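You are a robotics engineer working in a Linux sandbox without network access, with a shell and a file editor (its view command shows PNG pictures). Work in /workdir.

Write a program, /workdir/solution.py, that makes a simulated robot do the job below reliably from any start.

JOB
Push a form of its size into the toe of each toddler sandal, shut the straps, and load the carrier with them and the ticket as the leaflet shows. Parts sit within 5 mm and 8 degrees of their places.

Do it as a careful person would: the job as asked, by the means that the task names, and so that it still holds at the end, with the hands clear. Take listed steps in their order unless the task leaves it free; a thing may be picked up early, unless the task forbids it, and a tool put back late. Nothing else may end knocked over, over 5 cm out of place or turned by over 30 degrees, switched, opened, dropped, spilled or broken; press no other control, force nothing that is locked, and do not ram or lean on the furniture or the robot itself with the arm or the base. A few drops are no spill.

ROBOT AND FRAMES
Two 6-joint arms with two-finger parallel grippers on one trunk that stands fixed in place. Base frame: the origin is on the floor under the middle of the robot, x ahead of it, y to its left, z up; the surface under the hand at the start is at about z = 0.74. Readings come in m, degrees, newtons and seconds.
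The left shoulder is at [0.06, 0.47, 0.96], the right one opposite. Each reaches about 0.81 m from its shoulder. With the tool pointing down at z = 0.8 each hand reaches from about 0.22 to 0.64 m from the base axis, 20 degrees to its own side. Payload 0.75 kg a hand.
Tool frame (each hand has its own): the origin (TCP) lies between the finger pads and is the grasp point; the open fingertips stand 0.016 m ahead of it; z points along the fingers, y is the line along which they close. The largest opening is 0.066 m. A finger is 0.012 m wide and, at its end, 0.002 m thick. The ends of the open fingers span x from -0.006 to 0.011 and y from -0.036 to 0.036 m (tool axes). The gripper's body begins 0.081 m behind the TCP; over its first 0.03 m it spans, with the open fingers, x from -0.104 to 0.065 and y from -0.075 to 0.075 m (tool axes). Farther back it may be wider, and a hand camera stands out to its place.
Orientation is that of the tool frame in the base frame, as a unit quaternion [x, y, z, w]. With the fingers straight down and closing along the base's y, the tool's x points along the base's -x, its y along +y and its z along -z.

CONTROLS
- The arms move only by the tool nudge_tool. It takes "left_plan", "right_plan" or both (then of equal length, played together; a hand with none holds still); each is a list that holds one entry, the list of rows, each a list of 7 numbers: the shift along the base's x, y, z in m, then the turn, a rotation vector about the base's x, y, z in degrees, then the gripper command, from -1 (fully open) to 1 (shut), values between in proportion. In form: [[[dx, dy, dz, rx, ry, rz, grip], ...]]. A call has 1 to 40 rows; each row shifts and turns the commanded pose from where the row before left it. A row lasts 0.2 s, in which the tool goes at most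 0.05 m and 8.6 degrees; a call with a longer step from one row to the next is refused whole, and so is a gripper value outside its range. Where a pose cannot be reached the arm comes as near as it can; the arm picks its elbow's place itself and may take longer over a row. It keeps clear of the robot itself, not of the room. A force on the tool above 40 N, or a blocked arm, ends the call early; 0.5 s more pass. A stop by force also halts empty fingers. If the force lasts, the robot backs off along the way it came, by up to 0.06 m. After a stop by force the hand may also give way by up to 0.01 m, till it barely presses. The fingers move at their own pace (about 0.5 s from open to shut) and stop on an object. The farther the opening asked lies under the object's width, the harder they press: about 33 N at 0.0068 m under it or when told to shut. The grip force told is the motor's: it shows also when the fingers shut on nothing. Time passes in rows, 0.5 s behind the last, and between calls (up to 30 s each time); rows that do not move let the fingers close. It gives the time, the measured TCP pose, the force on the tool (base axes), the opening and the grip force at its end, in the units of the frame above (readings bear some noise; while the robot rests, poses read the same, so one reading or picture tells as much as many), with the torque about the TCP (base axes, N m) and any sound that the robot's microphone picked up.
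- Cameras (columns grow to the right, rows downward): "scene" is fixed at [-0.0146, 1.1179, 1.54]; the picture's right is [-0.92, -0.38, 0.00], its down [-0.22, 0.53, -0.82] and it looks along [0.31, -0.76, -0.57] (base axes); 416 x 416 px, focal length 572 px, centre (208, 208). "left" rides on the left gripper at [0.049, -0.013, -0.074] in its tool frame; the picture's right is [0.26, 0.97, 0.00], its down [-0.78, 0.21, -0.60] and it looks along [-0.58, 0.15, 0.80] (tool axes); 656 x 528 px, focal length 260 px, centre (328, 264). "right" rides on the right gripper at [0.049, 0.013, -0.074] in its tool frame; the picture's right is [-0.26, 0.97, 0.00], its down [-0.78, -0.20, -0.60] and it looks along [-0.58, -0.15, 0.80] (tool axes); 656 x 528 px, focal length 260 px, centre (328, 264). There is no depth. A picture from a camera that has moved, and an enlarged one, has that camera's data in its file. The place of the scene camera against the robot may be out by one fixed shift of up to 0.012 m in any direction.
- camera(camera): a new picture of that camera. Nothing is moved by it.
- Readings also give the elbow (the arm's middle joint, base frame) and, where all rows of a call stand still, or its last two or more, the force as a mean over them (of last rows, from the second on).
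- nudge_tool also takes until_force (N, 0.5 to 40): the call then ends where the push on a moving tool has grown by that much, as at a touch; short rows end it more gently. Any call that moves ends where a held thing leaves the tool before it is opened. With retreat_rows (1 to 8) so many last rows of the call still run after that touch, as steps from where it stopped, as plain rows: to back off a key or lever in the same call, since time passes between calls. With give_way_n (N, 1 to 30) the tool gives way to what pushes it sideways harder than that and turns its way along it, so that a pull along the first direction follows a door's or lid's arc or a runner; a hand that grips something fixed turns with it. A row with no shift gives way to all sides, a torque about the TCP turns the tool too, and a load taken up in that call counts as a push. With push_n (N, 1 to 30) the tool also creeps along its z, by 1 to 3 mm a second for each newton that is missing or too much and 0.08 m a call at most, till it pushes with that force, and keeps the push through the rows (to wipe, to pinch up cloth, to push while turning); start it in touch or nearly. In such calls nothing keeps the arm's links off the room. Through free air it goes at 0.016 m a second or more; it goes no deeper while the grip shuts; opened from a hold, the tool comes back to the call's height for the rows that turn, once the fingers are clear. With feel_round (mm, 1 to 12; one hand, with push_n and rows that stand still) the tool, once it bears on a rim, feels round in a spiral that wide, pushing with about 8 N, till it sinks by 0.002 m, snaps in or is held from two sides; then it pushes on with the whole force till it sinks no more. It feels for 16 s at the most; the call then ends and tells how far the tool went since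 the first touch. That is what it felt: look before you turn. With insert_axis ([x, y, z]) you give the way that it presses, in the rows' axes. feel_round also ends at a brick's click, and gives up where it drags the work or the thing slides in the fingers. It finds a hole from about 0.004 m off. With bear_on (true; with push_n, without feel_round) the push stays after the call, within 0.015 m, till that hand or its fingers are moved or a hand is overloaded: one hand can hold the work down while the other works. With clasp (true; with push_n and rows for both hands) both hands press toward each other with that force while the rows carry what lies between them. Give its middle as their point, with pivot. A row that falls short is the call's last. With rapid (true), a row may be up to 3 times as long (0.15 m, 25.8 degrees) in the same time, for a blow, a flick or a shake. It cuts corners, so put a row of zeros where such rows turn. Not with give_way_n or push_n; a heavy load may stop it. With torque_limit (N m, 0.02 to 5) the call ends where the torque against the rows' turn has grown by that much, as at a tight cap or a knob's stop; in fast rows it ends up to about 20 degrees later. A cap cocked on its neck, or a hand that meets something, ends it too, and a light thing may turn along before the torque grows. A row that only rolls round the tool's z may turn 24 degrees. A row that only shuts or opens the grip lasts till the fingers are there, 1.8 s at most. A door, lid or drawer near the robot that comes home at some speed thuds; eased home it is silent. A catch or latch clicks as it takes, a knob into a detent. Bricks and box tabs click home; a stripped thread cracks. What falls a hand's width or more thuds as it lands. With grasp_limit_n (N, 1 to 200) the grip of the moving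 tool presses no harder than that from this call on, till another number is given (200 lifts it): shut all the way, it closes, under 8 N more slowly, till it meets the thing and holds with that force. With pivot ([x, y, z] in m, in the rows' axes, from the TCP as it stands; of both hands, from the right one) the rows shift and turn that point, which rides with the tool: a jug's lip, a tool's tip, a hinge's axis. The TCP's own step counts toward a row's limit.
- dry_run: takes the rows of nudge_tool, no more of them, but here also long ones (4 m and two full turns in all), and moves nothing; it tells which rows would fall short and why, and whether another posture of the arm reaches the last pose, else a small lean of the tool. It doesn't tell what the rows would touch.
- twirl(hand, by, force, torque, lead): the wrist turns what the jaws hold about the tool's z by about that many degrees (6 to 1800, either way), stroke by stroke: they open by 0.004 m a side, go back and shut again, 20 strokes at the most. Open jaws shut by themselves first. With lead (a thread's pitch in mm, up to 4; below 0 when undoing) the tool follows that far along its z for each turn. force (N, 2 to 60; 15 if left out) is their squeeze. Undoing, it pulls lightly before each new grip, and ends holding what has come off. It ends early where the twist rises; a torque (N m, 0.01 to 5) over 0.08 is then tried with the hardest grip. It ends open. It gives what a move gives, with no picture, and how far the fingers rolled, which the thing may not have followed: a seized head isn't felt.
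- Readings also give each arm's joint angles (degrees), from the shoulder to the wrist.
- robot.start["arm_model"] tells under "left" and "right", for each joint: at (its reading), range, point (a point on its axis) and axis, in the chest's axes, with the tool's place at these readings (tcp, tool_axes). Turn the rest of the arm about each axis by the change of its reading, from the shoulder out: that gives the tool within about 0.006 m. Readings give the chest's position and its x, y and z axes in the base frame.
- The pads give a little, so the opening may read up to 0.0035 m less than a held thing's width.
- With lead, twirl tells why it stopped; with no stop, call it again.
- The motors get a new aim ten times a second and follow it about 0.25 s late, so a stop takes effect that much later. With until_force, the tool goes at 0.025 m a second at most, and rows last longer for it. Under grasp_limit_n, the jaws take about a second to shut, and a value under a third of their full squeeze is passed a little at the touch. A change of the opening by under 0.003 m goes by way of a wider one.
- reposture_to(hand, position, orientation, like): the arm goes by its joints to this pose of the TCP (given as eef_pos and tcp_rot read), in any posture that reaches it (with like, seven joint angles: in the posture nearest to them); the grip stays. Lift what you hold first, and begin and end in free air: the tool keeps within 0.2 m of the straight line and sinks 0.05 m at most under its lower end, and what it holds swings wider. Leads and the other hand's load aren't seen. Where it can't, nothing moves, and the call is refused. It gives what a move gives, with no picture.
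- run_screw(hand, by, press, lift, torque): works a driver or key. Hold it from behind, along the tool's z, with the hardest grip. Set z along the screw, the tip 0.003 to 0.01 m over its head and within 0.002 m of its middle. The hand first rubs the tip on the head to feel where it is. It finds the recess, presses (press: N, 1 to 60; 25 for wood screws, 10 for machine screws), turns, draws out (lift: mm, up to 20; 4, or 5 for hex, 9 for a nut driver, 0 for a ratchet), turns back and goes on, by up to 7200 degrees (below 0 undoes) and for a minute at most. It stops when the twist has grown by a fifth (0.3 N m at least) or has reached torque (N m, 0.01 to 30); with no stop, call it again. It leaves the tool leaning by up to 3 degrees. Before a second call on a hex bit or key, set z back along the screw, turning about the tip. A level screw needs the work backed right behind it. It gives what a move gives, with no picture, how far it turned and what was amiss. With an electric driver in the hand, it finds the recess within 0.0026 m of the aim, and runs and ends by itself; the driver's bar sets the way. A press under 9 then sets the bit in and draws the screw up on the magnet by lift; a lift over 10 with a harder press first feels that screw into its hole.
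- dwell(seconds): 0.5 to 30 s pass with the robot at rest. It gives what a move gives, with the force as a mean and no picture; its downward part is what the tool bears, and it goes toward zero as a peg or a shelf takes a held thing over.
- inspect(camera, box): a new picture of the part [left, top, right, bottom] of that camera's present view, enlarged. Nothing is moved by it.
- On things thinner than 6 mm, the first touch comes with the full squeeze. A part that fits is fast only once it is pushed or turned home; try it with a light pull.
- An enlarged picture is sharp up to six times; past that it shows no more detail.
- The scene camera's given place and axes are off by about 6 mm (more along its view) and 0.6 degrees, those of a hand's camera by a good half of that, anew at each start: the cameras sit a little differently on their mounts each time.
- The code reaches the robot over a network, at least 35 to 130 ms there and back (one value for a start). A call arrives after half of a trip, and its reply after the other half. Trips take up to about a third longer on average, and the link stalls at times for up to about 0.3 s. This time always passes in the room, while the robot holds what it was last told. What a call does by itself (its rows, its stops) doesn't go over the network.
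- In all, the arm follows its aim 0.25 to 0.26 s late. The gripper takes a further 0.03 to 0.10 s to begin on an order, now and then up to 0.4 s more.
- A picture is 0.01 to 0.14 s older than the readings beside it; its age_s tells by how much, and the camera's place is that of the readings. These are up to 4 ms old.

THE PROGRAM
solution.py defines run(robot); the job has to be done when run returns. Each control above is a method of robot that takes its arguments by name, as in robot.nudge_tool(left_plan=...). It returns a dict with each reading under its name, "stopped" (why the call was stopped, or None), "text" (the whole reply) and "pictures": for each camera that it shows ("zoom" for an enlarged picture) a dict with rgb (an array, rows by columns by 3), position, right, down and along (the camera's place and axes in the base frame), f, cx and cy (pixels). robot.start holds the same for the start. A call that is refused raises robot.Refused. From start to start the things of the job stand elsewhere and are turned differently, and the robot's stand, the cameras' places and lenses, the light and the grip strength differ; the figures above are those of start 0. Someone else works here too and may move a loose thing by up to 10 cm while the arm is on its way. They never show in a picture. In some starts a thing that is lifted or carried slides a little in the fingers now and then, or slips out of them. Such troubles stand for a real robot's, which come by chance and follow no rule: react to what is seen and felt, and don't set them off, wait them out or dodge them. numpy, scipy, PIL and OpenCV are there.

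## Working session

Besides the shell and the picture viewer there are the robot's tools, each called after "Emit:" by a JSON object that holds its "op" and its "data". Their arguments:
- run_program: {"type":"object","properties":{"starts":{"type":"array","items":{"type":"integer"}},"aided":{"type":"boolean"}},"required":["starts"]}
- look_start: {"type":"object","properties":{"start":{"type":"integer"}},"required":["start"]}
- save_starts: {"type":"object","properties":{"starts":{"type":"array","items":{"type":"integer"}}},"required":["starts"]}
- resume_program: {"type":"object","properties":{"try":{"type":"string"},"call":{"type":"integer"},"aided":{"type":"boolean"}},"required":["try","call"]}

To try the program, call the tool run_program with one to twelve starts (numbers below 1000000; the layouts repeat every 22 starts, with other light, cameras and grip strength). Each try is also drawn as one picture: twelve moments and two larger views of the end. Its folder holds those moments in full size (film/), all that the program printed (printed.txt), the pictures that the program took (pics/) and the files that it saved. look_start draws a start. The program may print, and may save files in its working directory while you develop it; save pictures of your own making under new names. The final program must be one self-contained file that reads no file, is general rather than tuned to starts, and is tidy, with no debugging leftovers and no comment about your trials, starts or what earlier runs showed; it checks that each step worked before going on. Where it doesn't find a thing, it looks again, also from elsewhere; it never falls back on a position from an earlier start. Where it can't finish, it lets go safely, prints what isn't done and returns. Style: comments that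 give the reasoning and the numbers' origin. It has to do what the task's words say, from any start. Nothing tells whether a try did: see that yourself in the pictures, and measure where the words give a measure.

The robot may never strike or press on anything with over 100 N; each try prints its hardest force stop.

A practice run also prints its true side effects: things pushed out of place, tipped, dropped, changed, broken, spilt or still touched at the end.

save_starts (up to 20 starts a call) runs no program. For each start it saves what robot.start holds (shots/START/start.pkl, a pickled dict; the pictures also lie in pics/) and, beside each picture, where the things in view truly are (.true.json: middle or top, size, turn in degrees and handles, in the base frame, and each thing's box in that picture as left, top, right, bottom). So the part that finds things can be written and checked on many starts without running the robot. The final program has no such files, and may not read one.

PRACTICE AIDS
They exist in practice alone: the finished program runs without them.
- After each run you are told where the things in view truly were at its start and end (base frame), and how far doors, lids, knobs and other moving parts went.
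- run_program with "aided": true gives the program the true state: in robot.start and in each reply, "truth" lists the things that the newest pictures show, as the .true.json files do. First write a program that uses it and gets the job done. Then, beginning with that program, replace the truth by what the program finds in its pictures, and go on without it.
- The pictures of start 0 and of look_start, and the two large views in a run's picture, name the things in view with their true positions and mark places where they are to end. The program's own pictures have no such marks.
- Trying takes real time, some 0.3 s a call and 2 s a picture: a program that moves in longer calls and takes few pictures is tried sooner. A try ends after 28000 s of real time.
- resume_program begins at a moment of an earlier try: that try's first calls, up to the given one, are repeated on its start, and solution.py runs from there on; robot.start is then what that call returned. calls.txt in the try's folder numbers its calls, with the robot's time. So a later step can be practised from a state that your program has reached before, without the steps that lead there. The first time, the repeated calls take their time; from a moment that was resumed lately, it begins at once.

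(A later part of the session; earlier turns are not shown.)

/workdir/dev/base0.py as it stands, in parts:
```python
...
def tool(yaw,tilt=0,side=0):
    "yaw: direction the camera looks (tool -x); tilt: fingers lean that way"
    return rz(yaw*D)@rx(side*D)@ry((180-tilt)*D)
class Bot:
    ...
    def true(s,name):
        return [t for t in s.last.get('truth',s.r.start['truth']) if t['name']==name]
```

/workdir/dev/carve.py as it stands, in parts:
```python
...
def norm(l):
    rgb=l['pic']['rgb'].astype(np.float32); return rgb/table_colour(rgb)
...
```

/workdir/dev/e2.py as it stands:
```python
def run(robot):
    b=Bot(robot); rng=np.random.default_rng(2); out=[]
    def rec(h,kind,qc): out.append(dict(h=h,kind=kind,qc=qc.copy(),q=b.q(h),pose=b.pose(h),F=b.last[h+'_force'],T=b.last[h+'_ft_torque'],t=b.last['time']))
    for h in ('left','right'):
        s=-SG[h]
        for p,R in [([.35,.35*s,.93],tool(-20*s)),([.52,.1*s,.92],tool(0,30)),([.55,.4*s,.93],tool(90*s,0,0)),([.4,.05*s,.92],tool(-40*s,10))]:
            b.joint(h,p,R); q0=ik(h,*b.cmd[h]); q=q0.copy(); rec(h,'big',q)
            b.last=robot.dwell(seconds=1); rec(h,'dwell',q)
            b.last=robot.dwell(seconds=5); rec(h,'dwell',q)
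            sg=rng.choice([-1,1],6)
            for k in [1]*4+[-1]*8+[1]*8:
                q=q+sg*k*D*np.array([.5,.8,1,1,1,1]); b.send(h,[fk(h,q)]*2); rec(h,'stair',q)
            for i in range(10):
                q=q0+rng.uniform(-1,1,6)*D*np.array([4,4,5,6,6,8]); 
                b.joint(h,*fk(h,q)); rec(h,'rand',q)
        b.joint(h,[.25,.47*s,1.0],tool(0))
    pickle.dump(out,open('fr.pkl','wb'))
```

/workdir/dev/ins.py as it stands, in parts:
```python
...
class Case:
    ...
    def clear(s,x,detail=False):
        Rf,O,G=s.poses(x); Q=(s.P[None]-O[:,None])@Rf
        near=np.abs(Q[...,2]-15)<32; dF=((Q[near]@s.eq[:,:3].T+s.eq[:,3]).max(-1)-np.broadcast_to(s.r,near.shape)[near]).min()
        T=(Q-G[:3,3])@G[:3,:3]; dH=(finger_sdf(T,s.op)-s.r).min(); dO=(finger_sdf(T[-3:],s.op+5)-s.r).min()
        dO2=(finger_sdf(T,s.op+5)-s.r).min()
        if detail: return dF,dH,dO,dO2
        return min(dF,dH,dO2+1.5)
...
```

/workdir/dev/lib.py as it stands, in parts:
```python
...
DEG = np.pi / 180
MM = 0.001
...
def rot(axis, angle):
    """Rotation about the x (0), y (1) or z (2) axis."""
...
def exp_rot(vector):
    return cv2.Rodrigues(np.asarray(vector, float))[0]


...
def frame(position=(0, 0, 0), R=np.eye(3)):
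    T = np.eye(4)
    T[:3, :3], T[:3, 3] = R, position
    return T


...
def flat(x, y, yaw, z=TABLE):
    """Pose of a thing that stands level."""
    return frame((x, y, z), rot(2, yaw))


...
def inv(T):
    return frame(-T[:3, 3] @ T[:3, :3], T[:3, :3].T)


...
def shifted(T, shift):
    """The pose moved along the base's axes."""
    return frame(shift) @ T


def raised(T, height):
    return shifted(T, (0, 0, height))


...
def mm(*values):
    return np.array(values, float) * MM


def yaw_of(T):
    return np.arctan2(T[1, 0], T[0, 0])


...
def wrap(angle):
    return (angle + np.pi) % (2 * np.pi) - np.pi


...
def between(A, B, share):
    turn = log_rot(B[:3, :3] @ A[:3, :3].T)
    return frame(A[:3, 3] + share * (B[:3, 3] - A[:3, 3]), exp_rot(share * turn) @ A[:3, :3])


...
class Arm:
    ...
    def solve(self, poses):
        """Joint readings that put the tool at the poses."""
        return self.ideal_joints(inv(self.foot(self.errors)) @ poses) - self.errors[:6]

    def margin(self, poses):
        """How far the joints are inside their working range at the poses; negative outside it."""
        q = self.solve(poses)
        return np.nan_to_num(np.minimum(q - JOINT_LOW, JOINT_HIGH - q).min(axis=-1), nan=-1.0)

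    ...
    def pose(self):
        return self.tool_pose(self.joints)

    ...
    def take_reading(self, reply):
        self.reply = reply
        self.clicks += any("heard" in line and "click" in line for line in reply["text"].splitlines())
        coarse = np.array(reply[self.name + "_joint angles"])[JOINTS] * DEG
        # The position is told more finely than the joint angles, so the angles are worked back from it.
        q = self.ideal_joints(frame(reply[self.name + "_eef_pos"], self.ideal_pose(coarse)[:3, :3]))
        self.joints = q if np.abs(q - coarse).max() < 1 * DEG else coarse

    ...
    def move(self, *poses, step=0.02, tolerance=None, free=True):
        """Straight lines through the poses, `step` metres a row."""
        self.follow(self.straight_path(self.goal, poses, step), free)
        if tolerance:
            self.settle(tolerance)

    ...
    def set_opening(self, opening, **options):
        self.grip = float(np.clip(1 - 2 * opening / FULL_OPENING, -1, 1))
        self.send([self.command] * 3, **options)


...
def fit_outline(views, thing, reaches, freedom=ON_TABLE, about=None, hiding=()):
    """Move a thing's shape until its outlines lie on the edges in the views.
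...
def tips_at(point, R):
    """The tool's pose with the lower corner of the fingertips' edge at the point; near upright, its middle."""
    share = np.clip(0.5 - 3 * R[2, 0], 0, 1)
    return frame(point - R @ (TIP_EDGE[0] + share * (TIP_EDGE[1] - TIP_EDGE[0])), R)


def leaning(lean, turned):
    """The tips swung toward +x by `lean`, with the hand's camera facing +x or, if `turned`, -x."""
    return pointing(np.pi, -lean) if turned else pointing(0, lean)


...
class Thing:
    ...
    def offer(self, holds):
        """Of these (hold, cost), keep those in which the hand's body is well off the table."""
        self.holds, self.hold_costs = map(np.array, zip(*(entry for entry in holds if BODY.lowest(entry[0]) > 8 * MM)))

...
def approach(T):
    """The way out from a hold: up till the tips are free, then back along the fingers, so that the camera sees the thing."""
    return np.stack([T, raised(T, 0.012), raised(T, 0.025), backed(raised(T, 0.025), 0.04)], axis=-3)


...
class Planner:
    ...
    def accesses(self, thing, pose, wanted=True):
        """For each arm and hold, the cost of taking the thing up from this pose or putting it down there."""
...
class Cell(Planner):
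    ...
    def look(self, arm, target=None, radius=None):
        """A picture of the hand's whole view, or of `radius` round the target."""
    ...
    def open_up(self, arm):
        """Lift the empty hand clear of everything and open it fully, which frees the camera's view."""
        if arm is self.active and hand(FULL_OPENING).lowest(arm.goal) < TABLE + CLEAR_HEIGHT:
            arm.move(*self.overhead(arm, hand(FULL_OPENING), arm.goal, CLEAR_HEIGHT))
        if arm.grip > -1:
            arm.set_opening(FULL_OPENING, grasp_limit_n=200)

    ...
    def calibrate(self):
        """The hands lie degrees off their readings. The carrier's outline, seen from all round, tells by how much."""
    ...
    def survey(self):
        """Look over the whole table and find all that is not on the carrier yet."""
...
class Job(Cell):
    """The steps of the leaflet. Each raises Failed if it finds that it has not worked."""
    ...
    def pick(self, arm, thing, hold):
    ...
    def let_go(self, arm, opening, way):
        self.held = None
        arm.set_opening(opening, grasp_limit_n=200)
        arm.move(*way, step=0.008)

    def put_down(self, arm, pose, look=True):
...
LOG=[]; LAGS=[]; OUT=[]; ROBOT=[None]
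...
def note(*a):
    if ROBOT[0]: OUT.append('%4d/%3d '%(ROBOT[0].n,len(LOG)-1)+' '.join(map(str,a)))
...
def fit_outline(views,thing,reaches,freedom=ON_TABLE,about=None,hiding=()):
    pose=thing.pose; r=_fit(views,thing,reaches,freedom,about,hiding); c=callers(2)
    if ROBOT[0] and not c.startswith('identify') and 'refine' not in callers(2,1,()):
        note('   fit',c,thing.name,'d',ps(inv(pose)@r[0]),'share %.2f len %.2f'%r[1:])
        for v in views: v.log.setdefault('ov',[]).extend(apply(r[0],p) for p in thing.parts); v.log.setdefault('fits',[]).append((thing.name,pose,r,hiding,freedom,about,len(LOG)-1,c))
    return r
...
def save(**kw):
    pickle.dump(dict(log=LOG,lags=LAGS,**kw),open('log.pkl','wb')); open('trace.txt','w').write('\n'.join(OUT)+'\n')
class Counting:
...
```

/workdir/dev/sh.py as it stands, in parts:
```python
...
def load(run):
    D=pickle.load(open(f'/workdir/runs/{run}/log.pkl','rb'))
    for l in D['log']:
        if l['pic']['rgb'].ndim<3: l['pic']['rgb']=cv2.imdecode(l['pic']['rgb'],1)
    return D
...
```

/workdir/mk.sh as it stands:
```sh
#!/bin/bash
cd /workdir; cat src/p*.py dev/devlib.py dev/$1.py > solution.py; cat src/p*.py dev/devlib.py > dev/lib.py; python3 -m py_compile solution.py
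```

```bash
cd /workdir; python3 - <<'E'
import json,glob
f=sorted(glob.glob('shots/0/pics/*scene*.true.json'))[0]
d=json.load(open(f)); print(list(d))
for k,v in d.items():
    if isinstance(v,list):
        for t in v:
            if isinstance(t,dict) and 'form' in t['name']: print(t)
E
grep -h @@ runs/041_start*/trace.txt | cut -c1-220 | sed 's/stopped in row//; s/: the held thing*//' | grep form
```

```text
['time_s', 'things']
{'name': 'large toe form', 'centre': [0.307, 0.271, 0.757], 'size': [0.052, 0.075, 0.035], 'yaw': 121.0, 'tilt': 0, 'foot_top_z': [0.74, 0.775], 'box': [204, 254, 240, 276]}
{'name': 'large toe form', 'centre': [0.349, -0.017, 0.757], 'size': [0.052, 0.075, 0.035], 'yaw': 155.0, 'tilt': 0, 'foot_top_z': [0.74, 0.775], 'box': [236, 182, 262, 200]}
{'name': 'small toe form', 'centre': [0.358, 0.087, 0.756], 'size': [0.047, 0.067, 0.031], 'yaw': 38.0, 'tilt': 0, 'foot_top_z': [0.74, 0.771], 'box': [220, 196, 241, 223]}
{'name': 'small toe form', 'centre': [0.346, -0.131, 0.756], 'size': [0.047, 0.067, 0.031], 'yaw': 69.0, 'tilt': 0, 'foot_top_z': [0.74, 0.771], 'box': [253, 156, 276, 177]}
  98/ 25 form 24 left pi 49.5/7 up 49.5/7 sh 49.5/7 sh 49.5/7 sp 49.5/7 sp 49.5/7 ro 49.5/7 ro 49.4/7 @@
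 121/ 26 form 24 right pi 49.9/8 up 49.9/7 sh 49.9/7 sh 49.8/7 sp 49.8/7 sp 49.8/8 ro 49.8/7 ro 49.7/7 @@
 143/ 27 form 21 right pi 46.1/7 up 46.1/7 sh 46.1/6 sh 45.8/6 sp 45.8/7 sp 45.8/7 ro 46.4/7 ro 46.1/7 @@
 166/ 28 form 21 left pi 44.3/7 up 44.3/8 sh 44.3/7 sh 44.3/7 sp 44.3/6 sp 44.2/8 ro 44.2/7 ro 44.1/7 @@
  99/ 27 form 24 right pi 51.0/8 up 51.0/7 sh 51.0/8 sh 51.0/7 @@ LOST   16 (right hand): the held th 0.0395
 125/ 28 form 24 left pi 51.0/8 up 51.0/7 sh 51.0/7 sh 51.0/7 sp 51.0/7 sp 51.0/8 ro 51.0/7 ro 50.8/7 @@
 138/ 29 form 21 right @@ LOST   6 (right hand): the held thi 0.0587
 161/ 30 form 21 left pi 46.0/8 up 46.0/8 sh 46.0/8 sh 46.0/8 sp 46.0/8 sp 46.0/8 ro 45.6/8 ro 45.6/7 @@
 101/ 27 form 24 left pi 50.1/6 up 50.1/6 sh 50.2/6 sh 50.2/6 sp 50.2/6 sp 50.2/5 ro 50.1/5 ro 50.1/6 @@
 122/ 28 form 24 left pi 51.1/8 up 51.1/8 sh 50.8/8 sh 50.8/8 sp 50.8/8 sp 50.8/8 ro 50.8/8 ro 50.8/8 @@
 126/ 29 form 21 right @@ LOST t was 0.0661
 151/ 30 form 21 left pi 43.7/6 up 43.7/6 sh 43.7/6 sh 43.7/6 sp 43.7/6 sp 43.7/7 ro 43.7/6 ro 43.7/6 @@
  96/ 25 form 24 left pi 51.0/9 up 51.0/8 sh 51.0/8 sh 51.0/8 sp 51.0/8 sp 51.0/7 ro 51.0/8 ro 51.0/8 @@
 118/ 26 form 24 right pi 51.2/8 up 51.2/8 sh 51.2/8 sh 51.2/8 sp 51.0/8 sp 51.0/8 ro 51.0/8 ro 51.0/7 @@
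 139/ 27 form 21 right pi 45.4/9 up 45.4/8 sh 45.4/9 sh 45.4/9 sp 45.4/9 sp 45.4/8 ro 45.4/9 ro 45.4/9 @@
 162/ 28 form 21 left pi 44.0/8 up 44.0/7 sh 44.0/8 sh 43.9/8 sp 43.9/7 sp 43.9/7 ro 44.1/7 ro 44.1/7 @@
 109/ 31 form 24 left pi 51.2/7 up 51.2/6 sh 51.2/7 sh 51.2/6 sp 51.2/7 sp 51.2/6 ro 51.0/6 ro 50.8/7 @@
 133/ 32 form 24 right pi 50.1/7 up 50.1/7 sh 50.1/7 sh 49.8/7 sp 49.8/7 sp 49.8/7 ro 49.7/6 ro 49.4/7 @@
 156/ 33 form 21 right pi 46.5/7 up 46.5/7 sh 46.5/7 sh 46.5/6 sp 46.5/7 sp 46.4/6 ro 46.4/6 ro 46.3/7 @@
 181/ 34 form 21 left pi 46.1/7 up 46.1/7 sh 46.1/6 sh 46.1/7 sp 46.0/7 sp 46.0/7 ro 46.1/7 ro 46.0/6 @@
 105/ 27 form 24 right pi 50.7/6 up 50.7/6 sh 50.7/6 sh 50.7/6 sp 50.7/6 sp 50.9/5 ro 50.9/5 ro 50.9/6 @@
 118/ 28 form 24 left @@ LOST  6 (left hand) 0.0644
 142/ 29 form 21 right pi 46.2/5 up 46.2/4 sh 46.2/6 sh 46.2/5 sp 46.2/6 sp 46.2/5 ro 46.2/5 ro 46.4/4 @@
 164/ 30 form 21 left pi 44.4/5 up 44.4/5 sh 44.4/6 sh 44.4/6 sp 44.4/6 sp 44.4/5 ro 44.1/5 ro 44.2/5 @@
  96/ 27 form 24 left pi 50.3/7 up 50.3/6 sh 50.3/7 sh 50.3/6 @@ LOST  8 (left hand) 0.0397
 119/ 28 form 24 right pi 50.5/6 up 50.5/6 sh 50.2/6 sh 50.2/6 sp 50.2/5 sp 49.9/6 ro 49.9/5 ro 49.8/5 @@ LOST   6 (right hand): the held thi 0.0403
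 142/ 29 form 21 left pi 45.5/8 up 45.5/7 sh 45.5/7 sh 45.5/7 sp 45.5/7 sp 45.1/6 ro 44.7/6 ro 44.6/5 @@
 155/ 30 form 21 right pi 46.4/7 up 46.4/7 sh 45.9/7 @@ LOST   6 (right hand): the held thi 0.0355
```

```bash
cd /workdir; cat > dev/e22.py <<'E'
def run(robot):
    robot=Counting(robot); R=[]
    try:
        j=Job(robot); j.calibrate(); j.survey()
        forms=[f for f in j.forms if f.pose is not None]
        ease=lambda f:min((abs(np.linalg.norm((f.pose[:3,3]-a.shoulder)[:2])-.3),k) for k,a in enumerate(j.arms))
        forms.sort(key=ease)
        for force,lean,x in [(8,0,-6),(8,20,-5),(3,0,-6),(3,20,-5),(8,20,-12),(8,20,2),(16,0,-6)]*3:
            if not forms: break
            form=forms[0]; k=ease(form)[1]; arm=j.arms[k]
            form.held_opening=(0.03,0.056); form.grip_force=force
            form.offer((tips_at(mm(x*form.scale,0,1.5),leaning(l*DEG,t)),0) for l,t in [(lean,0),(-lean,1)])
            c=j.accesses(form,form.pose)[k]
            if c.min()==np.inf: R.append(dict(c=(force,lean,x),skip=1)); continue
            hold=form.holds[c.argmin()]; r=dict(c=(force,lean,x),arm=arm.name,size=form.size,ops=[],lost=None); phase='pick'
            def rec(): r['ops'].append((phase,round(arm.opening*1e3,1),arm.pose.copy()))
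            try:
                j.pick(arm,form,hold); rec(); r['hold']=j.hold; T=raised(arm.goal,-0.018)
                phase='dwell'; arm.move(T); arm.take_reading(robot.dwell(seconds=8)); rec()
                phase='shift'; arm.move(*[shifted(T,(0,d,0)) for d in (.015,-.015)*4],T,step=.008); rec()
                phase='spin'; sp=lambda a: frame(T[:3,3],rot(2,a*DEG)@T[:3,:3])
                def span(s):
                    A=np.arange(0,181,5)*s; q=arm.solve(np.array([sp(a) for a in A])); ok=arm.margin(np.array([sp(a) for a in A]))>2*DEG
                    ok[1:]&=np.abs(np.diff(q,axis=0)).max(axis=1)<.5
                    return A[:np.argmin(ok)] if not ok.all() else A
                A=max(span(1),span(-1),key=len); r['span']=len(A)*5
                if len(A)>2:
                    arm.move(*[sp(a) for a in A[1:]]); rec(); arm.move(*[sp(a) for a in A[::-1]]); rec()
                U=raised(T,.012); ax=(j.source)[:3,:3]
                for phase,a in ('pitch',1),('roll',0):
                    P=[frame(U[:3,3],exp_rot(ax[:,a]*s*16*DEG)@U[:3,:3]) for s in (1,-1)]; P=[p for p in P if arm.margin(p)>0]
                    arm.move(U,*P,U); rec()
                phase='down'
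                arm.move(j.source@j.hold,step=0.01,free=False); form.pose=j.source; j.let_go(arm,form.approach_opening,approach(j.source@j.hold)[1:])
            except Failed as e:
                rec(); r['lost']=phase; r['why']=str(e); j.held=None
                try: arm.set_opening(.066,grasp_limit_n=200); j.open_up(arm); j.look(arm)
                except Failed: j.open_up(arm); j.look(arm)
                T=[t for t in robot.truth if ('large' if form.size==24 else 'small')+' toe form' in t['name']]; t=min(T,key=lambda t:np.linalg.norm(np.subtract(t['centre'],form.pose[:3,3])),default=None)
                r['after']=t and (t['tilt'],round(np.linalg.norm(np.subtract(t['centre'],form.pose[:3,3])[:2])*1e3))
                if t is None or t['tilt']>10: forms.remove(form)
                if t: form.pose=flat(*t['centre'][:2],(t['yaw']+90)*DEG)
            R.append(r)
    except Exception as e: print('FAILED',repr(e)); note(traceback.format_exc())
    finally: LOG.clear(); save(R=R)
E
./mk.sh e22
```

```text
(no output)
```

Emit:
{"op": "run_program", "data": {"starts": [0,7,2,45,50,53,55,57], "aided": true}}

```text
start 0: the program ran to its end; ended at 1172 s after 416 calls; force stops 0; side effects: none; picture: runs/043_start0/film.png
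truly, at the start (base frame, m): sandal carrier middle [0.554, 0.085, 0.754], turned -90.0 degrees; pink left toddler sandal middle [0.39, -0.281, 0.77], turned -10.0 degrees; large toe form middle [0.307, 0.271, 0.757], turned 121.0 degrees; pink right toddler sandal middle [0.514, 0.456, 0.77], turned -176.0 degrees; large toe form middle [0.349, -0.017, 0.757], turned 155.0 degrees; yellow left toddler sandal middle [0.562, -0.236, 0.767], turned 8.0 degrees; small toe form middle [0.358, 0.087, 0.756], turned 38.0 degrees; yellow right toddler sandal middle [0.353, 0.456, 0.767], turned 149.0 degrees; small toe form middle [0.346, -0.131, 0.756], turned 69.0 degrees; lot ticket middle [0.741, -0.185, 0.785], turned -58.0 degrees; pink left toddler sandal strap middle [0.455, -0.278, 0.797], turned to 95.1 degrees (shut 0.0, open 125.0); yellow right toddler sandal strap middle [0.394, 0.415, 0.79], turned to 95.1 degrees (shut 0.0, open 125.0); yellow left toddler sandal strap middle [0.616, -0.214, 0.791], turned to 95.0 degrees (shut 0.0, open 125.0); pink right toddler sandal strap middle [0.578, 0.446, 0.796], turned to 95.1 degrees (shut 0.0, open 125.0)
truly, at the end (base frame, m): sandal carrier middle [0.554, 0.085, 0.754], turned -90.0 degrees; pink left toddler sandal middle [0.39, -0.281, 0.77], turned -10.0 degrees; large toe form middle [0.381, 0.256, 0.757], turned 93.0 degrees; pink right toddler sandal middle [0.514, 0.456, 0.77], turned -176.0 degrees; large toe form middle [0.349, -0.017, 0.757], turned 155.0 degrees; yellow left toddler sandal middle [0.562, -0.236, 0.767], turned 8.0 degrees; small toe form middle [0.358, 0.087, 0.756], turned 38.0 degrees; yellow right toddler sandal middle [0.353, 0.456, 0.767], turned 149.0 degrees; small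 toe form middle [0.346, -0.131, 0.756], turned 69.0 degrees; lot ticket middle [0.741, -0.185, 0.785], turned -58.0 degrees; yellow right toddler sandal strap middle [0.394, 0.415, 0.79], turned to 95.1 degrees (shut 0.0, open 125.0); pink right toddler sandal strap middle [0.578, 0.446, 0.796], turned to 95.1 degrees (shut 0.0, open 125.0); pink left toddler sandal strap middle [0.455, -0.278, 0.797], turned to 95.1 degrees (shut 0.0, open 125.0); leaflet middle [0.793, 0.106, 0.873], turned -89.0 degrees
truly, parts that move: pink left toddler sandal strap turns from 0 (shut) to 125 (open) degrees: 95.1 at the start, 95.1 to 95.1 on the way, 95.1 at the end; yellow right toddler sandal strap turns from 0 (shut) to 125 (open) degrees: 95.1 at the start, 95.1 to 95.1 on the way, 95.1 at the end; yellow left toddler sandal strap turns from 0 (shut) to 125 (open) degrees: 95 at the start, 95 to 95 on the way, 95 at the end; pink right toddler sandal strap turns from 0 (shut) to 125 (open) degrees: 95.1 at the start, 95.1 to 95.1 on the way, 95.1 at the end

start 7: the program ran to its end; ended at 1040 s after 376 calls; force stops 0; side effects: none; picture: runs/043_start7/film.png
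truly, at the start (base frame, m): sandal carrier middle [0.535, 0.038, 0.754], turned -96.0 degrees; pink left toddler sandal middle [0.349, -0.32, 0.77], turned 149.0 degrees; large toe form middle [0.338, 0.247, 0.757], turned -103.0 degrees; pink right toddler sandal middle [0.488, 0.417, 0.77], turned -98.0 degrees; large toe form middle [0.325, 0.029, 0.757], turned -4.0 degrees; yellow left toddler sandal middle [0.538, -0.27, 0.767], turned 116.0 degrees; small toe form middle [0.308, 0.151, 0.756], turned -121.0 degrees; yellow right toddler sandal middle [0.319, 0.426, 0.767], turned 160.0 degrees; small toe form middle [0.322, -0.092, 0.756], turned 106.0 degrees; lot ticket middle [0.699, -0.248, 0.785], turned -100.0 degrees; yellow left toddler sandal strap middle [0.501, -0.225, 0.791], turned to 95.1 degrees (shut 0.0, open 125.0); pink left toddler sandal strap middle [0.287, -0.301, 0.797], turned to 95.1 degrees (shut 0.0, open 125.0); yellow right toddler sandal strap middle [0.367, 0.393, 0.79], turned to 95.1 degrees (shut 0.0, open 125.0)
truly, at the end (base frame, m): sandal carrier middle [0.535, 0.038, 0.754], turned -96.0 degrees; pink left toddler sandal middle [0.349, -0.32, 0.77], turned 149.0 degrees; large toe form middle [0.377, 0.186, 0.757], turned 28.0 degrees; pink right toddler sandal middle [0.488, 0.417, 0.77], turned -98.0 degrees; large toe form middle [0.325, 0.029, 0.757], turned -4.0 degrees; yellow left toddler sandal middle [0.538, -0.27, 0.767], turned 116.0 degrees; small toe form middle [0.308, 0.151, 0.756], turned -121.0 degrees; yellow right toddler sandal middle [0.319, 0.426, 0.767], turned 160.0 degrees; small toe form middle [0.322, -0.092, 0.756], turned 106.0 degrees; lot ticket middle [0.699, -0.248, 0.785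], turned -100.0 degrees; yellow right toddler sandal strap middle [0.367, 0.393, 0.79], turned to 95.1 degrees (shut 0.0, open 125.0); pink left toddler sandal strap middle [0.287, -0.301, 0.797], turned to 95.1 degrees (shut 0.0, open 125.0); pink right toddler sandal strap middle [0.512, 0.477, 0.796], turned to 95.1 degrees (shut 0.0, open 125.0); leaflet middle [0.802, 0.123, 0.873], turned -96.0 degrees; yellow left toddler sandal strap middle [0.501, -0.225, 0.791], turned to 95.1 degrees (shut 0.0, open 125.0)
truly, parts that move: yellow left toddler sandal strap turns from 0 (shut) to 125 (open) degrees: 95.1 at the start, 95.1 to 95.1 on the way, 95.1 at the end; pink left toddler sandal strap turns from 0 (shut) to 125 (open) degrees: 95.1 at the start, 95.1 to 95.1 on the way, 95.1 at the end; yellow right toddler sandal strap turns from 0 (shut) to 125 (open) degrees: 95.1 at the start, 95.1 to 95.1 on the way, 95.1 at the end; pink right toddler sandal strap turns from 0 (shut) to 125 (open) degrees: 95.1 at the start, 95.1 to 95.1 on the way, 95.1 at the end

start 2: the program ran to its end; ended at 416 s after 173 calls; force stops 0; side effects: none; picture: runs/043_start2/film.png
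truly, at the start (base frame, m): sandal carrier middle [0.542, -0.053, 0.754], turned -85.0 degrees; pink left toddler sandal middle [0.431, -0.451, 0.77], turned 155.0 degrees; large toe form middle [0.343, 0.112, 0.757], turned -10.0 degrees; pink right toddler sandal middle [0.493, 0.367, 0.77], turned 19.0 degrees; large toe form middle [0.32, -0.16, 0.757], turned -83.0 degrees; yellow left toddler sandal middle [0.573, -0.482, 0.767], turned 169.0 degrees; small toe form middle [0.316, -0.049, 0.756], turned 147.0 degrees; yellow right toddler sandal middle [0.337, 0.32, 0.767], turned -171.0 degrees; small toe form middle [0.324, -0.27, 0.756], turned 150.0 degrees; lot ticket middle [0.676, -0.394, 0.785], turned -67.0 degrees; pink left toddler sandal strap middle [0.367, -0.438, 0.797], turned to 95.1 degrees (shut 0.0, open 125.0); yellow left toddler sandal strap middle [0.515, -0.485, 0.791], turned to 95.1 degrees (shut 0.0, open 125.0); yellow right toddler sandal strap middle [0.395, 0.316, 0.79], turned to 95.1 degrees (shut 0.0, open 125.0); pink right toddler sandal strap middle [0.428, 0.361, 0.796], turned to 95.1 degrees (shut 0.0, open 125.0); ticket stand middle [0.676, -0.394, 0.752], turned -67.0 degrees
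truly, at the end (base frame, m): sandal carrier middle [0.542, -0.053, 0.754], turned -85.0 degrees; pink left toddler sandal middle [0.431, -0.451, 0.77], turned 155.0 degrees; large toe form middle [0.343, 0.112, 0.757], turned -10.0 degrees; pink right toddler sandal middle [0.493, 0.367, 0.77], turned 19.0 degrees; large toe form middle [0.32, -0.16, 0.757], turned -83.0 degrees; yellow left toddler sandal middle [0.573, -0.482, 0.767], turned 169.0 degrees; small toe form middle [0.316, -0.049, 0.756], turned 147.0 degrees; yellow right toddler sandal middle [0.337, 0.32, 0.767], turned -171.0 degrees; small toe form middle [0.327, -0.258, 0.756], turned 121.0 degrees; lot ticket middle [0.676, -0.394, 0.785], turned -67.0 degrees; pink left toddler sandal strap middle [0.367, -0.438, 0.797], turned to 95.1 degrees (shut 0.0, open 125.0); yellow left toddler sandal strap middle [0.515, -0.485, 0.791], turned to 95.1 degrees (shut 0.0, open 125.0); pink right toddler sandal strap middle [0.428, 0.361, 0.796], turned to 95.1 degrees (shut 0.0, open 125.0); yellow right toddler sandal strap middle [0.395, 0.316, 0.79], turned to 95.1 degrees (shut 0.0, open 125.0); ticket stand middle [0.676, -0.394, 0.752], turned -67.0 degrees
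truly, parts that move: pink left toddler sandal strap turns from 0 (shut) to 125 (open) degrees: 95.1 at the start, 95.1 to 95.1 on the way, 95.1 at the end; yellow left toddler sandal strap turns from 0 (shut) to 125 (open) degrees: 95.1 at the start, 95.1 to 95.1 on the way, 95.1 at the end; yellow right toddler sandal strap turns from 0 (shut) to 125 (open) degrees: 95.1 at the start, 95.1 to 95.1 on the way, 95.1 at the end; pink right toddler sandal strap turns from 0 (shut) to 125 (open) degrees: 95.1 at the start, 95.1 to 95.1 on the way, 95.1 at the end

start 45: the program ran to its end; ended at 1270 s after 408 calls; force stops 0; side effects: none; picture: runs/043_start45/film.png
truly, at the start (base frame, m): sandal carrier middle [0.585, 0.023, 0.754], turned -87.0 degrees; pink left toddler sandal middle [0.402, -0.355, 0.77], turned 178.0 degrees; large toe form middle [0.403, 0.188, 0.757], turned -93.0 degrees; pink right toddler sandal middle [0.556, 0.408, 0.77], turned 1.0 degrees; large toe form middle [0.385, -0.057, 0.757], turned 81.0 degrees; yellow left toddler sandal middle [0.63, -0.315, 0.767], turned -8.0 degrees; small toe form middle [0.345, 0.065, 0.756], turned -115.0 degrees; yellow right toddler sandal middle [0.363, 0.376, 0.767], turned -111.0 degrees; small toe form middle [0.4, -0.165, 0.756], turned 86.0 degrees; lot ticket middle [0.737, -0.292, 0.785], turned -85.0 degrees; pink left toddler sandal strap middle [0.338, -0.368, 0.797], turned to 95.1 degrees (shut 0.0, open 125.0); yellow right toddler sandal strap middle [0.396, 0.424, 0.79], turned to 95.1 degrees (shut 0.0, open 125.0); pink right toddler sandal strap middle [0.493, 0.422, 0.796], turned to 95.1 degrees (shut 0.0, open 125.0); yellow left toddler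 sandal strap middle [0.688, -0.31, 0.791], turned to 95.0 degrees (shut 0.0, open 125.0)
truly, at the end (base frame, m): sandal carrier middle [0.585, 0.023, 0.754], turned -87.0 degrees; pink left toddler sandal middle [0.402, -0.355, 0.77], turned 178.0 degrees; large toe form middle [0.426, 0.193, 0.757], turned -52.0 degrees; pink right toddler sandal middle [0.556, 0.408, 0.77], turned 1.0 degrees; large toe form middle [0.385, -0.057, 0.757], turned 81.0 degrees; yellow left toddler sandal middle [0.63, -0.315, 0.767], turned -8.0 degrees; small toe form middle [0.345, 0.065, 0.756], turned -115.0 degrees; yellow right toddler sandal middle [0.363, 0.376, 0.767], turned -111.0 degrees; small toe form middle [0.4, -0.165, 0.756], turned 86.0 degrees; lot ticket middle [0.737, -0.292, 0.785], turned -85.0 degrees; yellow right toddler sandal strap middle [0.396, 0.424, 0.79], turned to 95.1 degrees (shut 0.0, open 125.0); pink right toddler sandal strap middle [0.493, 0.422, 0.796], turned to 95.1 degrees (shut 0.0, open 125.0); pink left toddler sandal strap middle [0.338, -0.368, 0.797], turned to 95.1 degrees (shut 0.0, open 125.0); leaflet middle [0.849, 0.059, 0.873], turned -96.0 degrees
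truly, parts that move: pink left toddler sandal strap turns from 0 (shut) to 125 (open) degrees: 95.1 at the start, 95.1 to 95.1 on the way, 95.1 at the end; yellow right toddler sandal strap turns from 0 (shut) to 125 (open) degrees: 95.1 at the start, 95.1 to 95.1 on the way, 95.1 at the end; pink right toddler sandal strap turns from 0 (shut) to 125 (open) degrees: 95.1 at the start, 95.1 to 95.1 on the way, 95.1 at the end; yellow left toddler sandal strap turns from 0 (shut) to 125 (open) degrees: 95 at the start, 95 to 95 on the way, 95 at the end

start 50: the program ran to its end; ended at 1032 s after 403 calls; force stops 0; side effects: none; picture: runs/043_start50/film.png
truly, at the start (base frame, m): sandal carrier middle [0.531, -0.095, 0.754], turned -88.0 degrees; pink left toddler sandal middle [0.321, -0.478, 0.77], turned 19.0 degrees; large toe form middle [0.337, 0.14, 0.757], turned 180.0 degrees; pink right toddler sandal middle [0.577, 0.229, 0.77], turned -84.0 degrees; large toe form middle [0.327, -0.126, 0.757], turned 30.0 degrees; yellow left toddler sandal middle [0.509, -0.411, 0.767], turned 8.0 degrees; small toe form middle [0.327, 0.007, 0.756], turned 102.0 degrees; yellow right toddler sandal middle [0.376, 0.281, 0.767], turned -28.0 degrees; small toe form middle [0.349, -0.291, 0.756], turned -139.0 degrees; lot ticket middle [0.616, -0.46, 0.785], turned -54.0 degrees; pink left toddler sandal strap middle [0.376, -0.442, 0.797], turned to 95.1 degrees (shut 0.0, open 125.0); yellow left toddler sandal strap middle [0.563, -0.389, 0.791], turned to 95.1 degrees (shut 0.0, open 125.0); yellow right toddler sandal strap middle [0.333, 0.32, 0.79], turned to 95.1 degrees (shut 0.0, open 125.0); pink right toddler sandal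 strap middle [0.585, 0.294, 0.796], turned to 95.1 degrees (shut 0.0, open 125.0); ticket stand middle [0.616, -0.46, 0.752], turned -54.0 degrees
truly, at the end (base frame, m): sandal carrier middle [0.531, -0.095, 0.754], turned -88.0 degrees; pink left toddler sandal middle [0.321, -0.478, 0.77], turned 19.0 degrees; large toe form middle [0.337, 0.14, 0.757], turned 180.0 degrees; pink right toddler sandal middle [0.577, 0.229, 0.77], turned -84.0 degrees; large toe form middle [0.327, -0.126, 0.757], turned 30.0 degrees; yellow left toddler sandal middle [0.509, -0.411, 0.767], turned 8.0 degrees; yellow right toddler sandal middle [0.376, 0.281, 0.767], turned -28.0 degrees; small toe form middle [0.372, -0.308, 0.756], turned -102.0 degrees; lot ticket middle [0.616, -0.46, 0.785], turned -54.0 degrees; pink left toddler sandal strap middle [0.376, -0.442, 0.797], turned to 95.1 degrees (shut 0.0, open 125.0); yellow left toddler sandal strap middle [0.563, -0.389, 0.791], turned to 95.1 degrees (shut 0.0, open 125.0); ticket stand middle [0.616, -0.46, 0.752], turned -54.0 degrees; yellow right toddler sandal strap middle [0.333, 0.32, 0.79], turned to 95.1 degrees (shut 0.0, open 125.0)
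truly, parts that move: pink left toddler sandal strap turns from 0 (shut) to 125 (open) degrees: 95.1 at the start, 95.1 to 95.1 on the way, 95.1 at the end; yellow left toddler sandal strap turns from 0 (shut) to 125 (open) degrees: 95.1 at the start, 95.1 to 95.1 on the way, 95.1 at the end; yellow right toddler sandal strap turns from 0 (shut) to 125 (open) degrees: 95.1 at the start, 95.1 to 95.1 on the way, 95.1 at the end; pink right toddler sandal strap turns from 0 (shut) to 125 (open) degrees: 95.1 at the start, 95.1 to 95.1 on the way, 95.1 at the end

start 53: the program ran to its end; ended at 1205 s after 397 calls; force stops 0; side effects: none; picture: runs/043_start53/film.png
truly, at the start (base frame, m): sandal carrier middle [0.556, -0.055, 0.754], turned -87.0 degrees; pink left toddler sandal middle [0.373, -0.481, 0.77], turned -42.0 degrees; large toe form middle [0.374, 0.09, 0.757], turned -148.0 degrees; pink right toddler sandal middle [0.626, 0.307, 0.77], turned -84.0 degrees; large toe form middle [0.337, -0.127, 0.757], turned -91.0 degrees; yellow left toddler sandal middle [0.571, -0.416, 0.767], turned 128.0 degrees; small toe form middle [0.315, -0.011, 0.756], turned 9.0 degrees; yellow right toddler sandal middle [0.407, 0.248, 0.767], turned -118.0 degrees; small toe form middle [0.333, -0.215, 0.756], turned -10.0 degrees; lot ticket middle [0.744, -0.322, 0.785], turned -123.0 degrees; yellow left toddler sandal strap middle [0.525, -0.38, 0.791], turned to 95.1 degrees (shut 0.0, open 125.0); pink left toddler sandal strap middle [0.43, -0.513, 0.797], turned to 95.1 degrees (shut 0.0, open 125.0); yellow right toddler sandal strap middle [0.445, 0.292, 0.79], turned to 95.1 degrees (shut 0.0, open 125.0); ticket stand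 middle [0.744, -0.322, 0.752], turned -123.0 degrees
truly, at the end (base frame, m): sandal carrier middle [0.556, -0.055, 0.754], turned -87.0 degrees; pink left toddler sandal middle [0.373, -0.481, 0.77], turned -42.0 degrees; pink right toddler sandal middle [0.626, 0.307, 0.77], turned -84.0 degrees; large toe form middle [0.337, -0.127, 0.757], turned -91.0 degrees; yellow left toddler sandal middle [0.571, -0.416, 0.767], turned 128.0 degrees; small toe form middle [0.315, -0.011, 0.756], turned 9.0 degrees; yellow right toddler sandal middle [0.407, 0.248, 0.767], turned -118.0 degrees; small toe form middle [0.393, -0.196, 0.756], turned 66.0 degrees; lot ticket middle [0.744, -0.322, 0.785], turned -123.0 degrees; pink left toddler sandal strap middle [0.43, -0.513, 0.797], turned to 95.1 degrees (shut 0.0, open 125.0); yellow right toddler sandal strap middle [0.445, 0.292, 0.79], turned to 95.1 degrees (shut 0.0, open 125.0); ticket stand middle [0.744, -0.322, 0.752], turned -123.0 degrees; leaflet middle [0.801, -0.013, 0.873], turned -90.0 degrees
truly, parts that move: yellow left toddler sandal strap turns from 0 (shut) to 125 (open) degrees: 95.1 at the start, 95.1 to 95.1 on the way, 95.1 at the end; pink left toddler sandal strap turns from 0 (shut) to 125 (open) degrees: 95.1 at the start, 95.1 to 95.1 on the way, 95.1 at the end; yellow right toddler sandal strap turns from 0 (shut) to 125 (open) degrees: 95.1 at the start, 95.1 to 95.1 on the way, 95.1 at the end; pink right toddler sandal strap turns from 0 (shut) to 125 (open) degrees: 95.1 at the start, 95.1 to 95.1 on the way, 95.1 at the end

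start 55: the program ran to its end; ended at 795 s after 302 calls; force stops 0; side effects: none; picture: runs/043_start55/film.png
truly, at the start (base frame, m): sandal carrier middle [0.555, -0.009, 0.754], turned -95.0 degrees; pink left toddler sandal middle [0.464, -0.516, 0.77], turned 2.0 degrees; large toe form middle [0.33, 0.113, 0.757], turned -161.0 degrees; pink right toddler sandal middle [0.555, 0.345, 0.77], turned -69.0 degrees; large toe form middle [0.358, -0.171, 0.757], turned -137.0 degrees; yellow left toddler sandal middle [0.557, -0.32, 0.767], turned -61.0 degrees; small toe form middle [0.314, -0.028, 0.756], turned -16.0 degrees; yellow right toddler sandal middle [0.328, 0.304, 0.767], turned 136.0 degrees; small toe form middle [0.326, -0.328, 0.756], turned 130.0 degrees; lot ticket middle [0.697, -0.396, 0.785], turned -65.0 degrees; yellow right toddler sandal strap middle [0.359, 0.254, 0.79], turned to 95.1 degrees (shut 0.0, open 125.0); yellow left toddler sandal strap middle [0.596, -0.363, 0.791], turned to 95.1 degrees (shut 0.0, open 125.0); pink left toddler sandal strap middle [0.527, -0.498, 0.797], turned to 95.1 degrees (shut 0.0, open 125.0); pink right toddler sandal strap middle [0.547, 0.41, 0.796], turned to 95.1 degrees (shut 0.0, open 125.0)
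truly, at the end (base frame, m): sandal carrier middle [0.555, -0.009, 0.754], turned -95.0 degrees; pink left toddler sandal middle [0.464, -0.516, 0.77], turned 2.0 degrees; pink right toddler sandal middle [0.555, 0.345, 0.77], turned -69.0 degrees; large toe form middle [0.358, -0.171, 0.757], turned -137.0 degrees; yellow left toddler sandal middle [0.557, -0.32, 0.767], turned -61.0 degrees; small toe form middle [0.314, -0.028, 0.756], turned -16.0 degrees; yellow right toddler sandal middle [0.328, 0.304, 0.767], turned 136.0 degrees; small toe form middle [0.34, -0.314, 0.756], turned 132.0 degrees; lot ticket middle [0.697, -0.396, 0.785], turned -65.0 degrees; yellow left toddler sandal strap middle [0.596, -0.363, 0.791], turned to 95.1 degrees (shut 0.0, open 125.0); pink left toddler sandal strap middle [0.527, -0.498, 0.797], turned to 95.1 degrees (shut 0.0, open 125.0); yellow right toddler sandal strap middle [0.359, 0.254, 0.79], turned to 95.1 degrees (shut 0.0, open 125.0); ticket stand middle [0.697, -0.396, 0.752], turned -65.0 degrees; pink right toddler sandal strap middle [0.547, 0.41, 0.796], turned to 95.1 degrees (shut 0.0, open 125.0)
truly, parts that move: yellow right toddler sandal strap turns from 0 (shut) to 125 (open) degrees: 95.1 at the start, 95.1 to 95.1 on the way, 95.1 at the end; yellow left toddler sandal strap turns from 0 (shut) to 125 (open) degrees: 95.1 at the start, 95.1 to 95.1 on the way, 95.1 at the end; pink left toddler sandal strap turns from 0 (shut) to 125 (open) degrees: 95.1 at the start, 95.1 to 95.1 on the way, 95.1 at the end; pink right toddler sandal strap turns from 0 (shut) to 125 (open) degrees: 95.1 at the start, 95.1 to 95.1 on the way, 95.1 at the end

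start 57: the program ran to its end; ended at 1101 s after 394 calls; force stops 0; side effects: none; picture: runs/043_start57/film.png
truly, at the start (base frame, m): sandal carrier middle [0.52, 0.017, 0.754], turned -88.0 degrees; pink left toddler sandal middle [0.368, -0.416, 0.77], turned -124.0 degrees; large toe form middle [0.321, 0.242, 0.757], turned -51.0 degrees; pink right toddler sandal middle [0.548, 0.344, 0.77], turned 140.0 degrees; large toe form middle [0.315, 0.006, 0.757], turned -35.0 degrees; yellow left toddler sandal middle [0.554, -0.373, 0.767], turned -173.0 degrees; small toe form middle [0.326, 0.124, 0.756], turned -54.0 degrees; yellow right toddler sandal middle [0.368, 0.413, 0.767], turned -31.0 degrees; small toe form middle [0.353, -0.142, 0.756], turned -83.0 degrees; lot ticket middle [0.731, -0.297, 0.785], turned -53.0 degrees; pink right toddler sandal strap middle [0.587, 0.291, 0.796], turned to 95.1 degrees (shut 0.0, open 125.0); yellow right toddler sandal strap middle [0.327, 0.454, 0.79], turned to 95.1 degrees (shut 0.0, open 125.0)
truly, at the end (base frame, m): sandal carrier middle [0.52, 0.017, 0.754], turned -88.0 degrees; pink left toddler sandal middle [0.368, -0.416, 0.77], turned -124.0 degrees; large toe form middle [0.364, 0.205, 0.757], turned 9.0 degrees; pink right toddler sandal middle [0.548, 0.344, 0.77], turned 140.0 degrees; yellow left toddler sandal middle [0.554, -0.373, 0.767], turned -173.0 degrees; small toe form middle [0.326, 0.124, 0.756], turned -54.0 degrees; yellow right toddler sandal middle [0.368, 0.413, 0.767], turned -31.0 degrees; small toe form middle [0.353, -0.142, 0.756], turned -83.0 degrees; lot ticket middle [0.731, -0.297, 0.785], turned -53.0 degrees; pink right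 toddler sandal strap middle [0.587, 0.291, 0.796], turned to 95.1 degrees (shut 0.0, open 125.0); yellow right toddler sandal strap middle [0.327, 0.454, 0.79], turned to 95.1 degrees (shut 0.0, open 125.0); pink left toddler sandal strap middle [0.345, -0.477, 0.797], turned to 95.1 degrees (shut 0.0, open 125.0); yellow left toddler sandal strap middle [0.499, -0.393, 0.791], turned to 95.1 degrees (shut 0.0, open 125.0)
truly, parts that move: pink right toddler sandal strap turns from 0 (shut) to 125 (open) degrees: 95.1 at the start, 95.1 to 95.1 on the way, 95.1 at the end; yellow right toddler sandal strap turns from 0 (shut) to 125 (open) degrees: 95.1 at the start, 95.1 to 95.1 on the way, 95.1 at the end; pink left toddler sandal strap turns from 0 (shut) to 125 (open) degrees: 95.1 at the start, 95.1 to 95.1 on the way, 95.1 at the end; yellow left toddler sandal strap turns from 0 (shut) to 125 (open) degrees: 95.1 at the start, 95.1 to 95.1 on the way, 95.1 at the end
```

```bash
cd /workdir; cat > dev/r22.py <<'E'
import pickle,sys,glob,numpy as np
for d in sorted(glob.glob(f'runs/{sys.argv[1]}_start*')):
    R=pickle.load(open(d+'/log.pkl','rb'))['R']; by={}
    for r in R:
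        if r.get('skip'): s='_'
        elif not r['lost']: s='ok%.0f'%(10*(r['ops'][0][1]-r['ops'][-1][1]))
        else:
            T=r['ops'][-1][2]; h=(np.degrees(np.arctan2(T[1,1],T[0,1]))+90)%180-90
            s='%s@%.0f/%.0f%s'%(r['lost'][:3].upper(),h,r['ops'][-1][1],'' if 'left the' in r['why'] or 'held th' in r['why'] else '?'+r['why'][-14:])+('F' if not r['after'] or r['after'][0]>10 else '')
        by.setdefault(r['c'],[]).append(s)
    print(d[9:],len(R),' | '.join('%d,%d,%d: '%c+' '.join(v) for c,v in by.items()))
E
python3 dev/r22.py 043; cat runs/043_start*/printed.txt
```

```text
start0 21 8,0,-6: SPI@79/40 SPI@67/26 PIC@87/65 | 8,20,-5: SPI@-68/42 ok1 ok4 | 3,0,-6: PIT@-65/41 SHI@84/41 SHI@86/40 | 3,20,-5: PIC@-50/65 ok1 ok4 | 8,20,-12: ok1 ok3 ok1 | 8,20,2: ok2 ok1 ok8 | 16,0,-6: PIC@-65/64 PIC@84/64 PIC@88/65
start2 21 8,0,-6: ROL@-30/34 PIC@-53/58 PIC@-56/60 | 8,20,-5: _ _ _ | 3,0,-6: PIC@-51/59 PIC@-55/59 PIC@-55/60 | 3,20,-5: _ _ _ | 8,20,-12: _ _ _ | 8,20,2: _ _ _ | 16,0,-6: PIC@-52/59 PIC@-56/59 PIC@-56/59
start45 21 8,0,-6: SPI@-66/40 PIT@-81/40 PIC@-57/65 | 8,20,-5: ok-2 ok3 SPI@-72/40 | 3,0,-6: SHI@-73/42 PIT@81/40 PIT@-83/41 | 3,20,-5: ok3 SPI@-57/41 ok1 | 8,20,-12: ok1 ok1 ok1 | 8,20,2: ok5 ok3 ok12 | 16,0,-6: PIC@-78/65 PIC@-61/65 PIT@-61/26
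start50 21 8,0,-6: PIC@42/60 PIC@57/60 PIC@52/59 | 8,20,-5: ok1 ok45 SPI@-4/33 | 3,0,-6: PIC@43/60 PIC@56/59 SPI@-11/37 | 3,20,-5: ROL@45/35 ok0 SPI@-84/34 | 8,20,-12: ok2 ok-3 ok-2 | 8,20,2: ok-3 SHI@56/34 ROL@-85/32 | 16,0,-6: PIC@53/60 PIC@49/60 PIC@75/59
start53 21 8,0,-6: PIC@-10/66?t where it was PIT@76/30 PIT@72/29 | 8,20,-5: SPI@75/34 ok2 ok5 | 3,0,-6: PIC@80/60 SPI@58/36 PIC@57/59 | 3,20,-5: ok0 ok1 PIT@58/36 | 8,20,-12: ok4 ok47 PIT@66/28 | 8,20,2: ok4 ok1 ok2 | 16,0,-6: PIC@78/59 PIC@69/60 PIC@67/59
start55 21 8,0,-6: PIC@-49/60 SHI@-41/0 PIC@-39/59 | 8,20,-5: _ _ ROL@-41/44? along its way | 3,0,-6: ROL@-50/34 ROL@-41/34 PIC@-41/59 | 3,20,-5: _ ok-2 _ | 8,20,-12: ok6 ok1 _ | 8,20,2: ok1 ok6 _ | 16,0,-6: PIC@-38/59 PIC@-35/60 PIC@-44/59
start57 21 8,0,-6: PIC@-50/64 PIC@-38/65 PIC@-43/64 | 8,20,-5: SPI@-47/40 ok0 ok0 | 3,0,-6: ok2 PIT@-38/40 PIC@-43/65 | 3,20,-5: ok0 ok0 ok0 | 8,20,-12: ok3 ok1 SPI@-82/39 | 8,20,2: ok0 ok0 SPI@5/37 | 16,0,-6: PIC@-41/64 PIC@-40/64 _
start7 21 8,0,-6: PIC@77/65 SPI@62/42 ok90 | 8,20,-5: ok1 _ ok4 | 3,0,-6: SPI@-46/43 PIT@59/42 SPI@69/43 | 3,20,-5: ok0 _ ok-1 | 8,20,-12: ok1 PIT@36/51? along its way PIT@61/50? along its way | 8,20,2: SHI@-54/39 _ SPI@31/38 | 16,0,-6: PIC@-56/65 SPI@-52/0 SHI@31/41
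```

```bash
cd /workdir; python3 - <<'E'
import pickle,glob,numpy as np,collections
by=collections.defaultdict(list)
for d in sorted(glob.glob('runs/043_start*')):
    for r in pickle.load(open(d+'/log.pkl','rb'))['R']:
        if 'hold' in r and r['c'][1] and not (r['lost'] and 'held th' not in r['why']):
            H=r['hold']; lean=np.degrees(np.arctan2(H[0,2],-H[2,2])); c=min((H[:3,3]+H[:3,:3]@[x,0,.016] for x in(-.004,.008)),key=lambda p:p[2])*1e3
            by[(r['c'][2],int(np.sign(lean)))].append('%s%d:%.1f,z%.1f'%('L' if r['lost'] else '',r['size'],r['ops'][0][1],c[2]))
for k in sorted(by): print(k,' '.join(by[k]))
E
```

```text
(-12, -1) 21:44.2,z0.9 21:44.2,z2.1 21:44.6,z1.7
(-12, 1) 24:48.8,z1.3 24:48.1,z2.1 24:48.5,z1.4 24:48.8,z0.2 24:48.3,z0.9 24:47.7,z1.6 21:41.5,z2.4 21:42.3,z2.0 21:43.1,z1.3 21:43.7,z0.7 L21:43.9,z0.9 24:48.1,z1.8 24:49.0,z0.1 L24:48.5,z1.8 24:50.1,z1.0
(-5, -1) 21:43.8,z1.9 24:50.7,z0.1 24:49.6,z2.3
(-5, 1) L24:49.7,z1.7 24:48.5,z1.6 24:49.3,z2.0 24:49.1,z1.8 24:50.5,z0.5 24:49.3,z0.0 24:49.7,z0.8 24:49.0,z0.9 L24:49.0,z2.1 L24:48.4,z2.0 24:49.3,z1.4 21:44.1,z0.9 L21:42.8,z3.1 21:44.2,z0.9 21:42.1,z3.7 L21:44.3,z1.0 L21:44.1,z1.6 L21:44.2,z1.8 21:43.3,z2.4 21:43.6,z2.1 21:45.1,z0.8 21:45.3,z0.6 L21:44.5,z1.1 L24:49.7,z0.6 24:49.1,z1.6 24:49.4,z0.9 24:49.6,z0.6 24:48.9,z1.7 24:49.7,z1.4 24:49.1,z2.8 24:50.8,z0.6
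(2, -1) 21:42.5,z1.5 L24:47.9,z2.4
(2, 1) 24:47.6,z1.0 24:48.1,z0.7 24:47.1,z1.4 24:47.8,z-0.2 24:47.0,z1.5 24:46.8,z1.4 21:41.8,z1.6 L21:41.8,z1.4 L21:41.3,z1.9 21:42.5,z1.7 21:42.8,z1.2 21:42.5,z1.6 21:42.2,z2.2 24:47.8,z1.1 24:47.0,z1.9 L24:47.7,z1.3 L24:48.8,z0.9
```

```bash
cd /workdir; python3 - <<'E'
s=open('dev/e22.py').read()
s=s.replace("[(8,0,-6),(8,20,-5),(3,0,-6),(3,20,-5),(8,20,-12),(8,20,2),(16,0,-6)]*3","[(8,20,-7),(8,30,-7),(8,42,-7),(8,30,-13),(8,42,-13),(20,35,-9),(8,12,-9)]*6")
s=s.replace("""            form.held_opening=(0.03,0.056); form.grip_force=force
""","""            form.held_opening=(0.03,0.056); form.grip_force=8
            d=form.pose[:3,3]-arm.shoulder; rad=np.arctan2(d[1],d[0])
            for _ in range(4):
                if abs(wrap(yaw_of(form.pose)-rad))<40*DEG: break
                form.offer((tips_at(mm(-10*form.scale,0,1.5),leaning(l*DEG,t)),abs(l-20)/20) for l in (-25,-15,15,20,25) for t in (0,1))
                c=j.accesses(form,form.pose)[k]; P=flat(*form.pose[:2,3],rad)
                for sh in 1,.6,.3:
                    G=between(form.pose,P,sh); cc=c+j.accesses(form,G)[k]
                    if cc.min()<np.inf: break
                else: break
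                try: j.pick(arm,form,form.holds[cc.argmin()]); j.put_down(arm,G,look=False)
                except Failed: relocate(j,arm,form,robot)
            form.grip_force=force
""")
s=s.replace("for l,t in [(lean,0),(-lean,1)])","for l,t in [(lean,0)])")
s=s.replace("def rec(): r['ops'].append((phase,round(arm.opening*1e3,1),arm.pose.copy()))","""def rec(see=0):
                H=None
                if see:
                    v=j.look(arm); form.pose=v.tool@inv(j.hold); p,sh,_=fit_outline([v],form,(9,6,4,2),np.r_[3*MM,1*MM,3*MM,.06,.4,.1],v.tool); H=(inv(p)@v.tool,sh)
                r['ops'].append((phase,round(arm.opening*1e3,1),arm.pose.copy(),H))""")
s=s.replace("j.pick(arm,form,hold); rec();","j.pick(arm,form,hold); rec(1);").replace("arm.move(U,*P,U); rec()","arm.move(U,*P,U); rec(a==0)").replace("dwell(seconds=8)","dwell(seconds=1)")
a=s.index("                try: arm.set_opening(.066"); b=s.index("            R.append(r)\n    except")
s=s[:a]+"                r['after']=relocate(j,arm,form,robot)\n                if not r['after'] or r['after'][0]>10: forms.remove(form)\n"+s[b:]
s="""def relocate(j,arm,form,robot):
    j.held=None
    try: arm.set_opening(.066,grasp_limit_n=200); j.open_up(arm); j.look(arm)
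    except Failed: j.open_up(arm); j.look(arm)
    T=[t for t in robot.truth if ('large' if form.size==24 else 'small')+' toe form' in t['name']]; t=min(T,key=lambda t:np.linalg.norm(np.subtract(t['centre'],form.pose[:3,3])),default=None)
    if t: form.pose=flat(*t['centre'][:2],(t['yaw']+90)*DEG); return t['tilt'],0
"""+s
open('dev/e23.py','w').write(s)
E
./mk.sh e23
```

```text
(no output)
```

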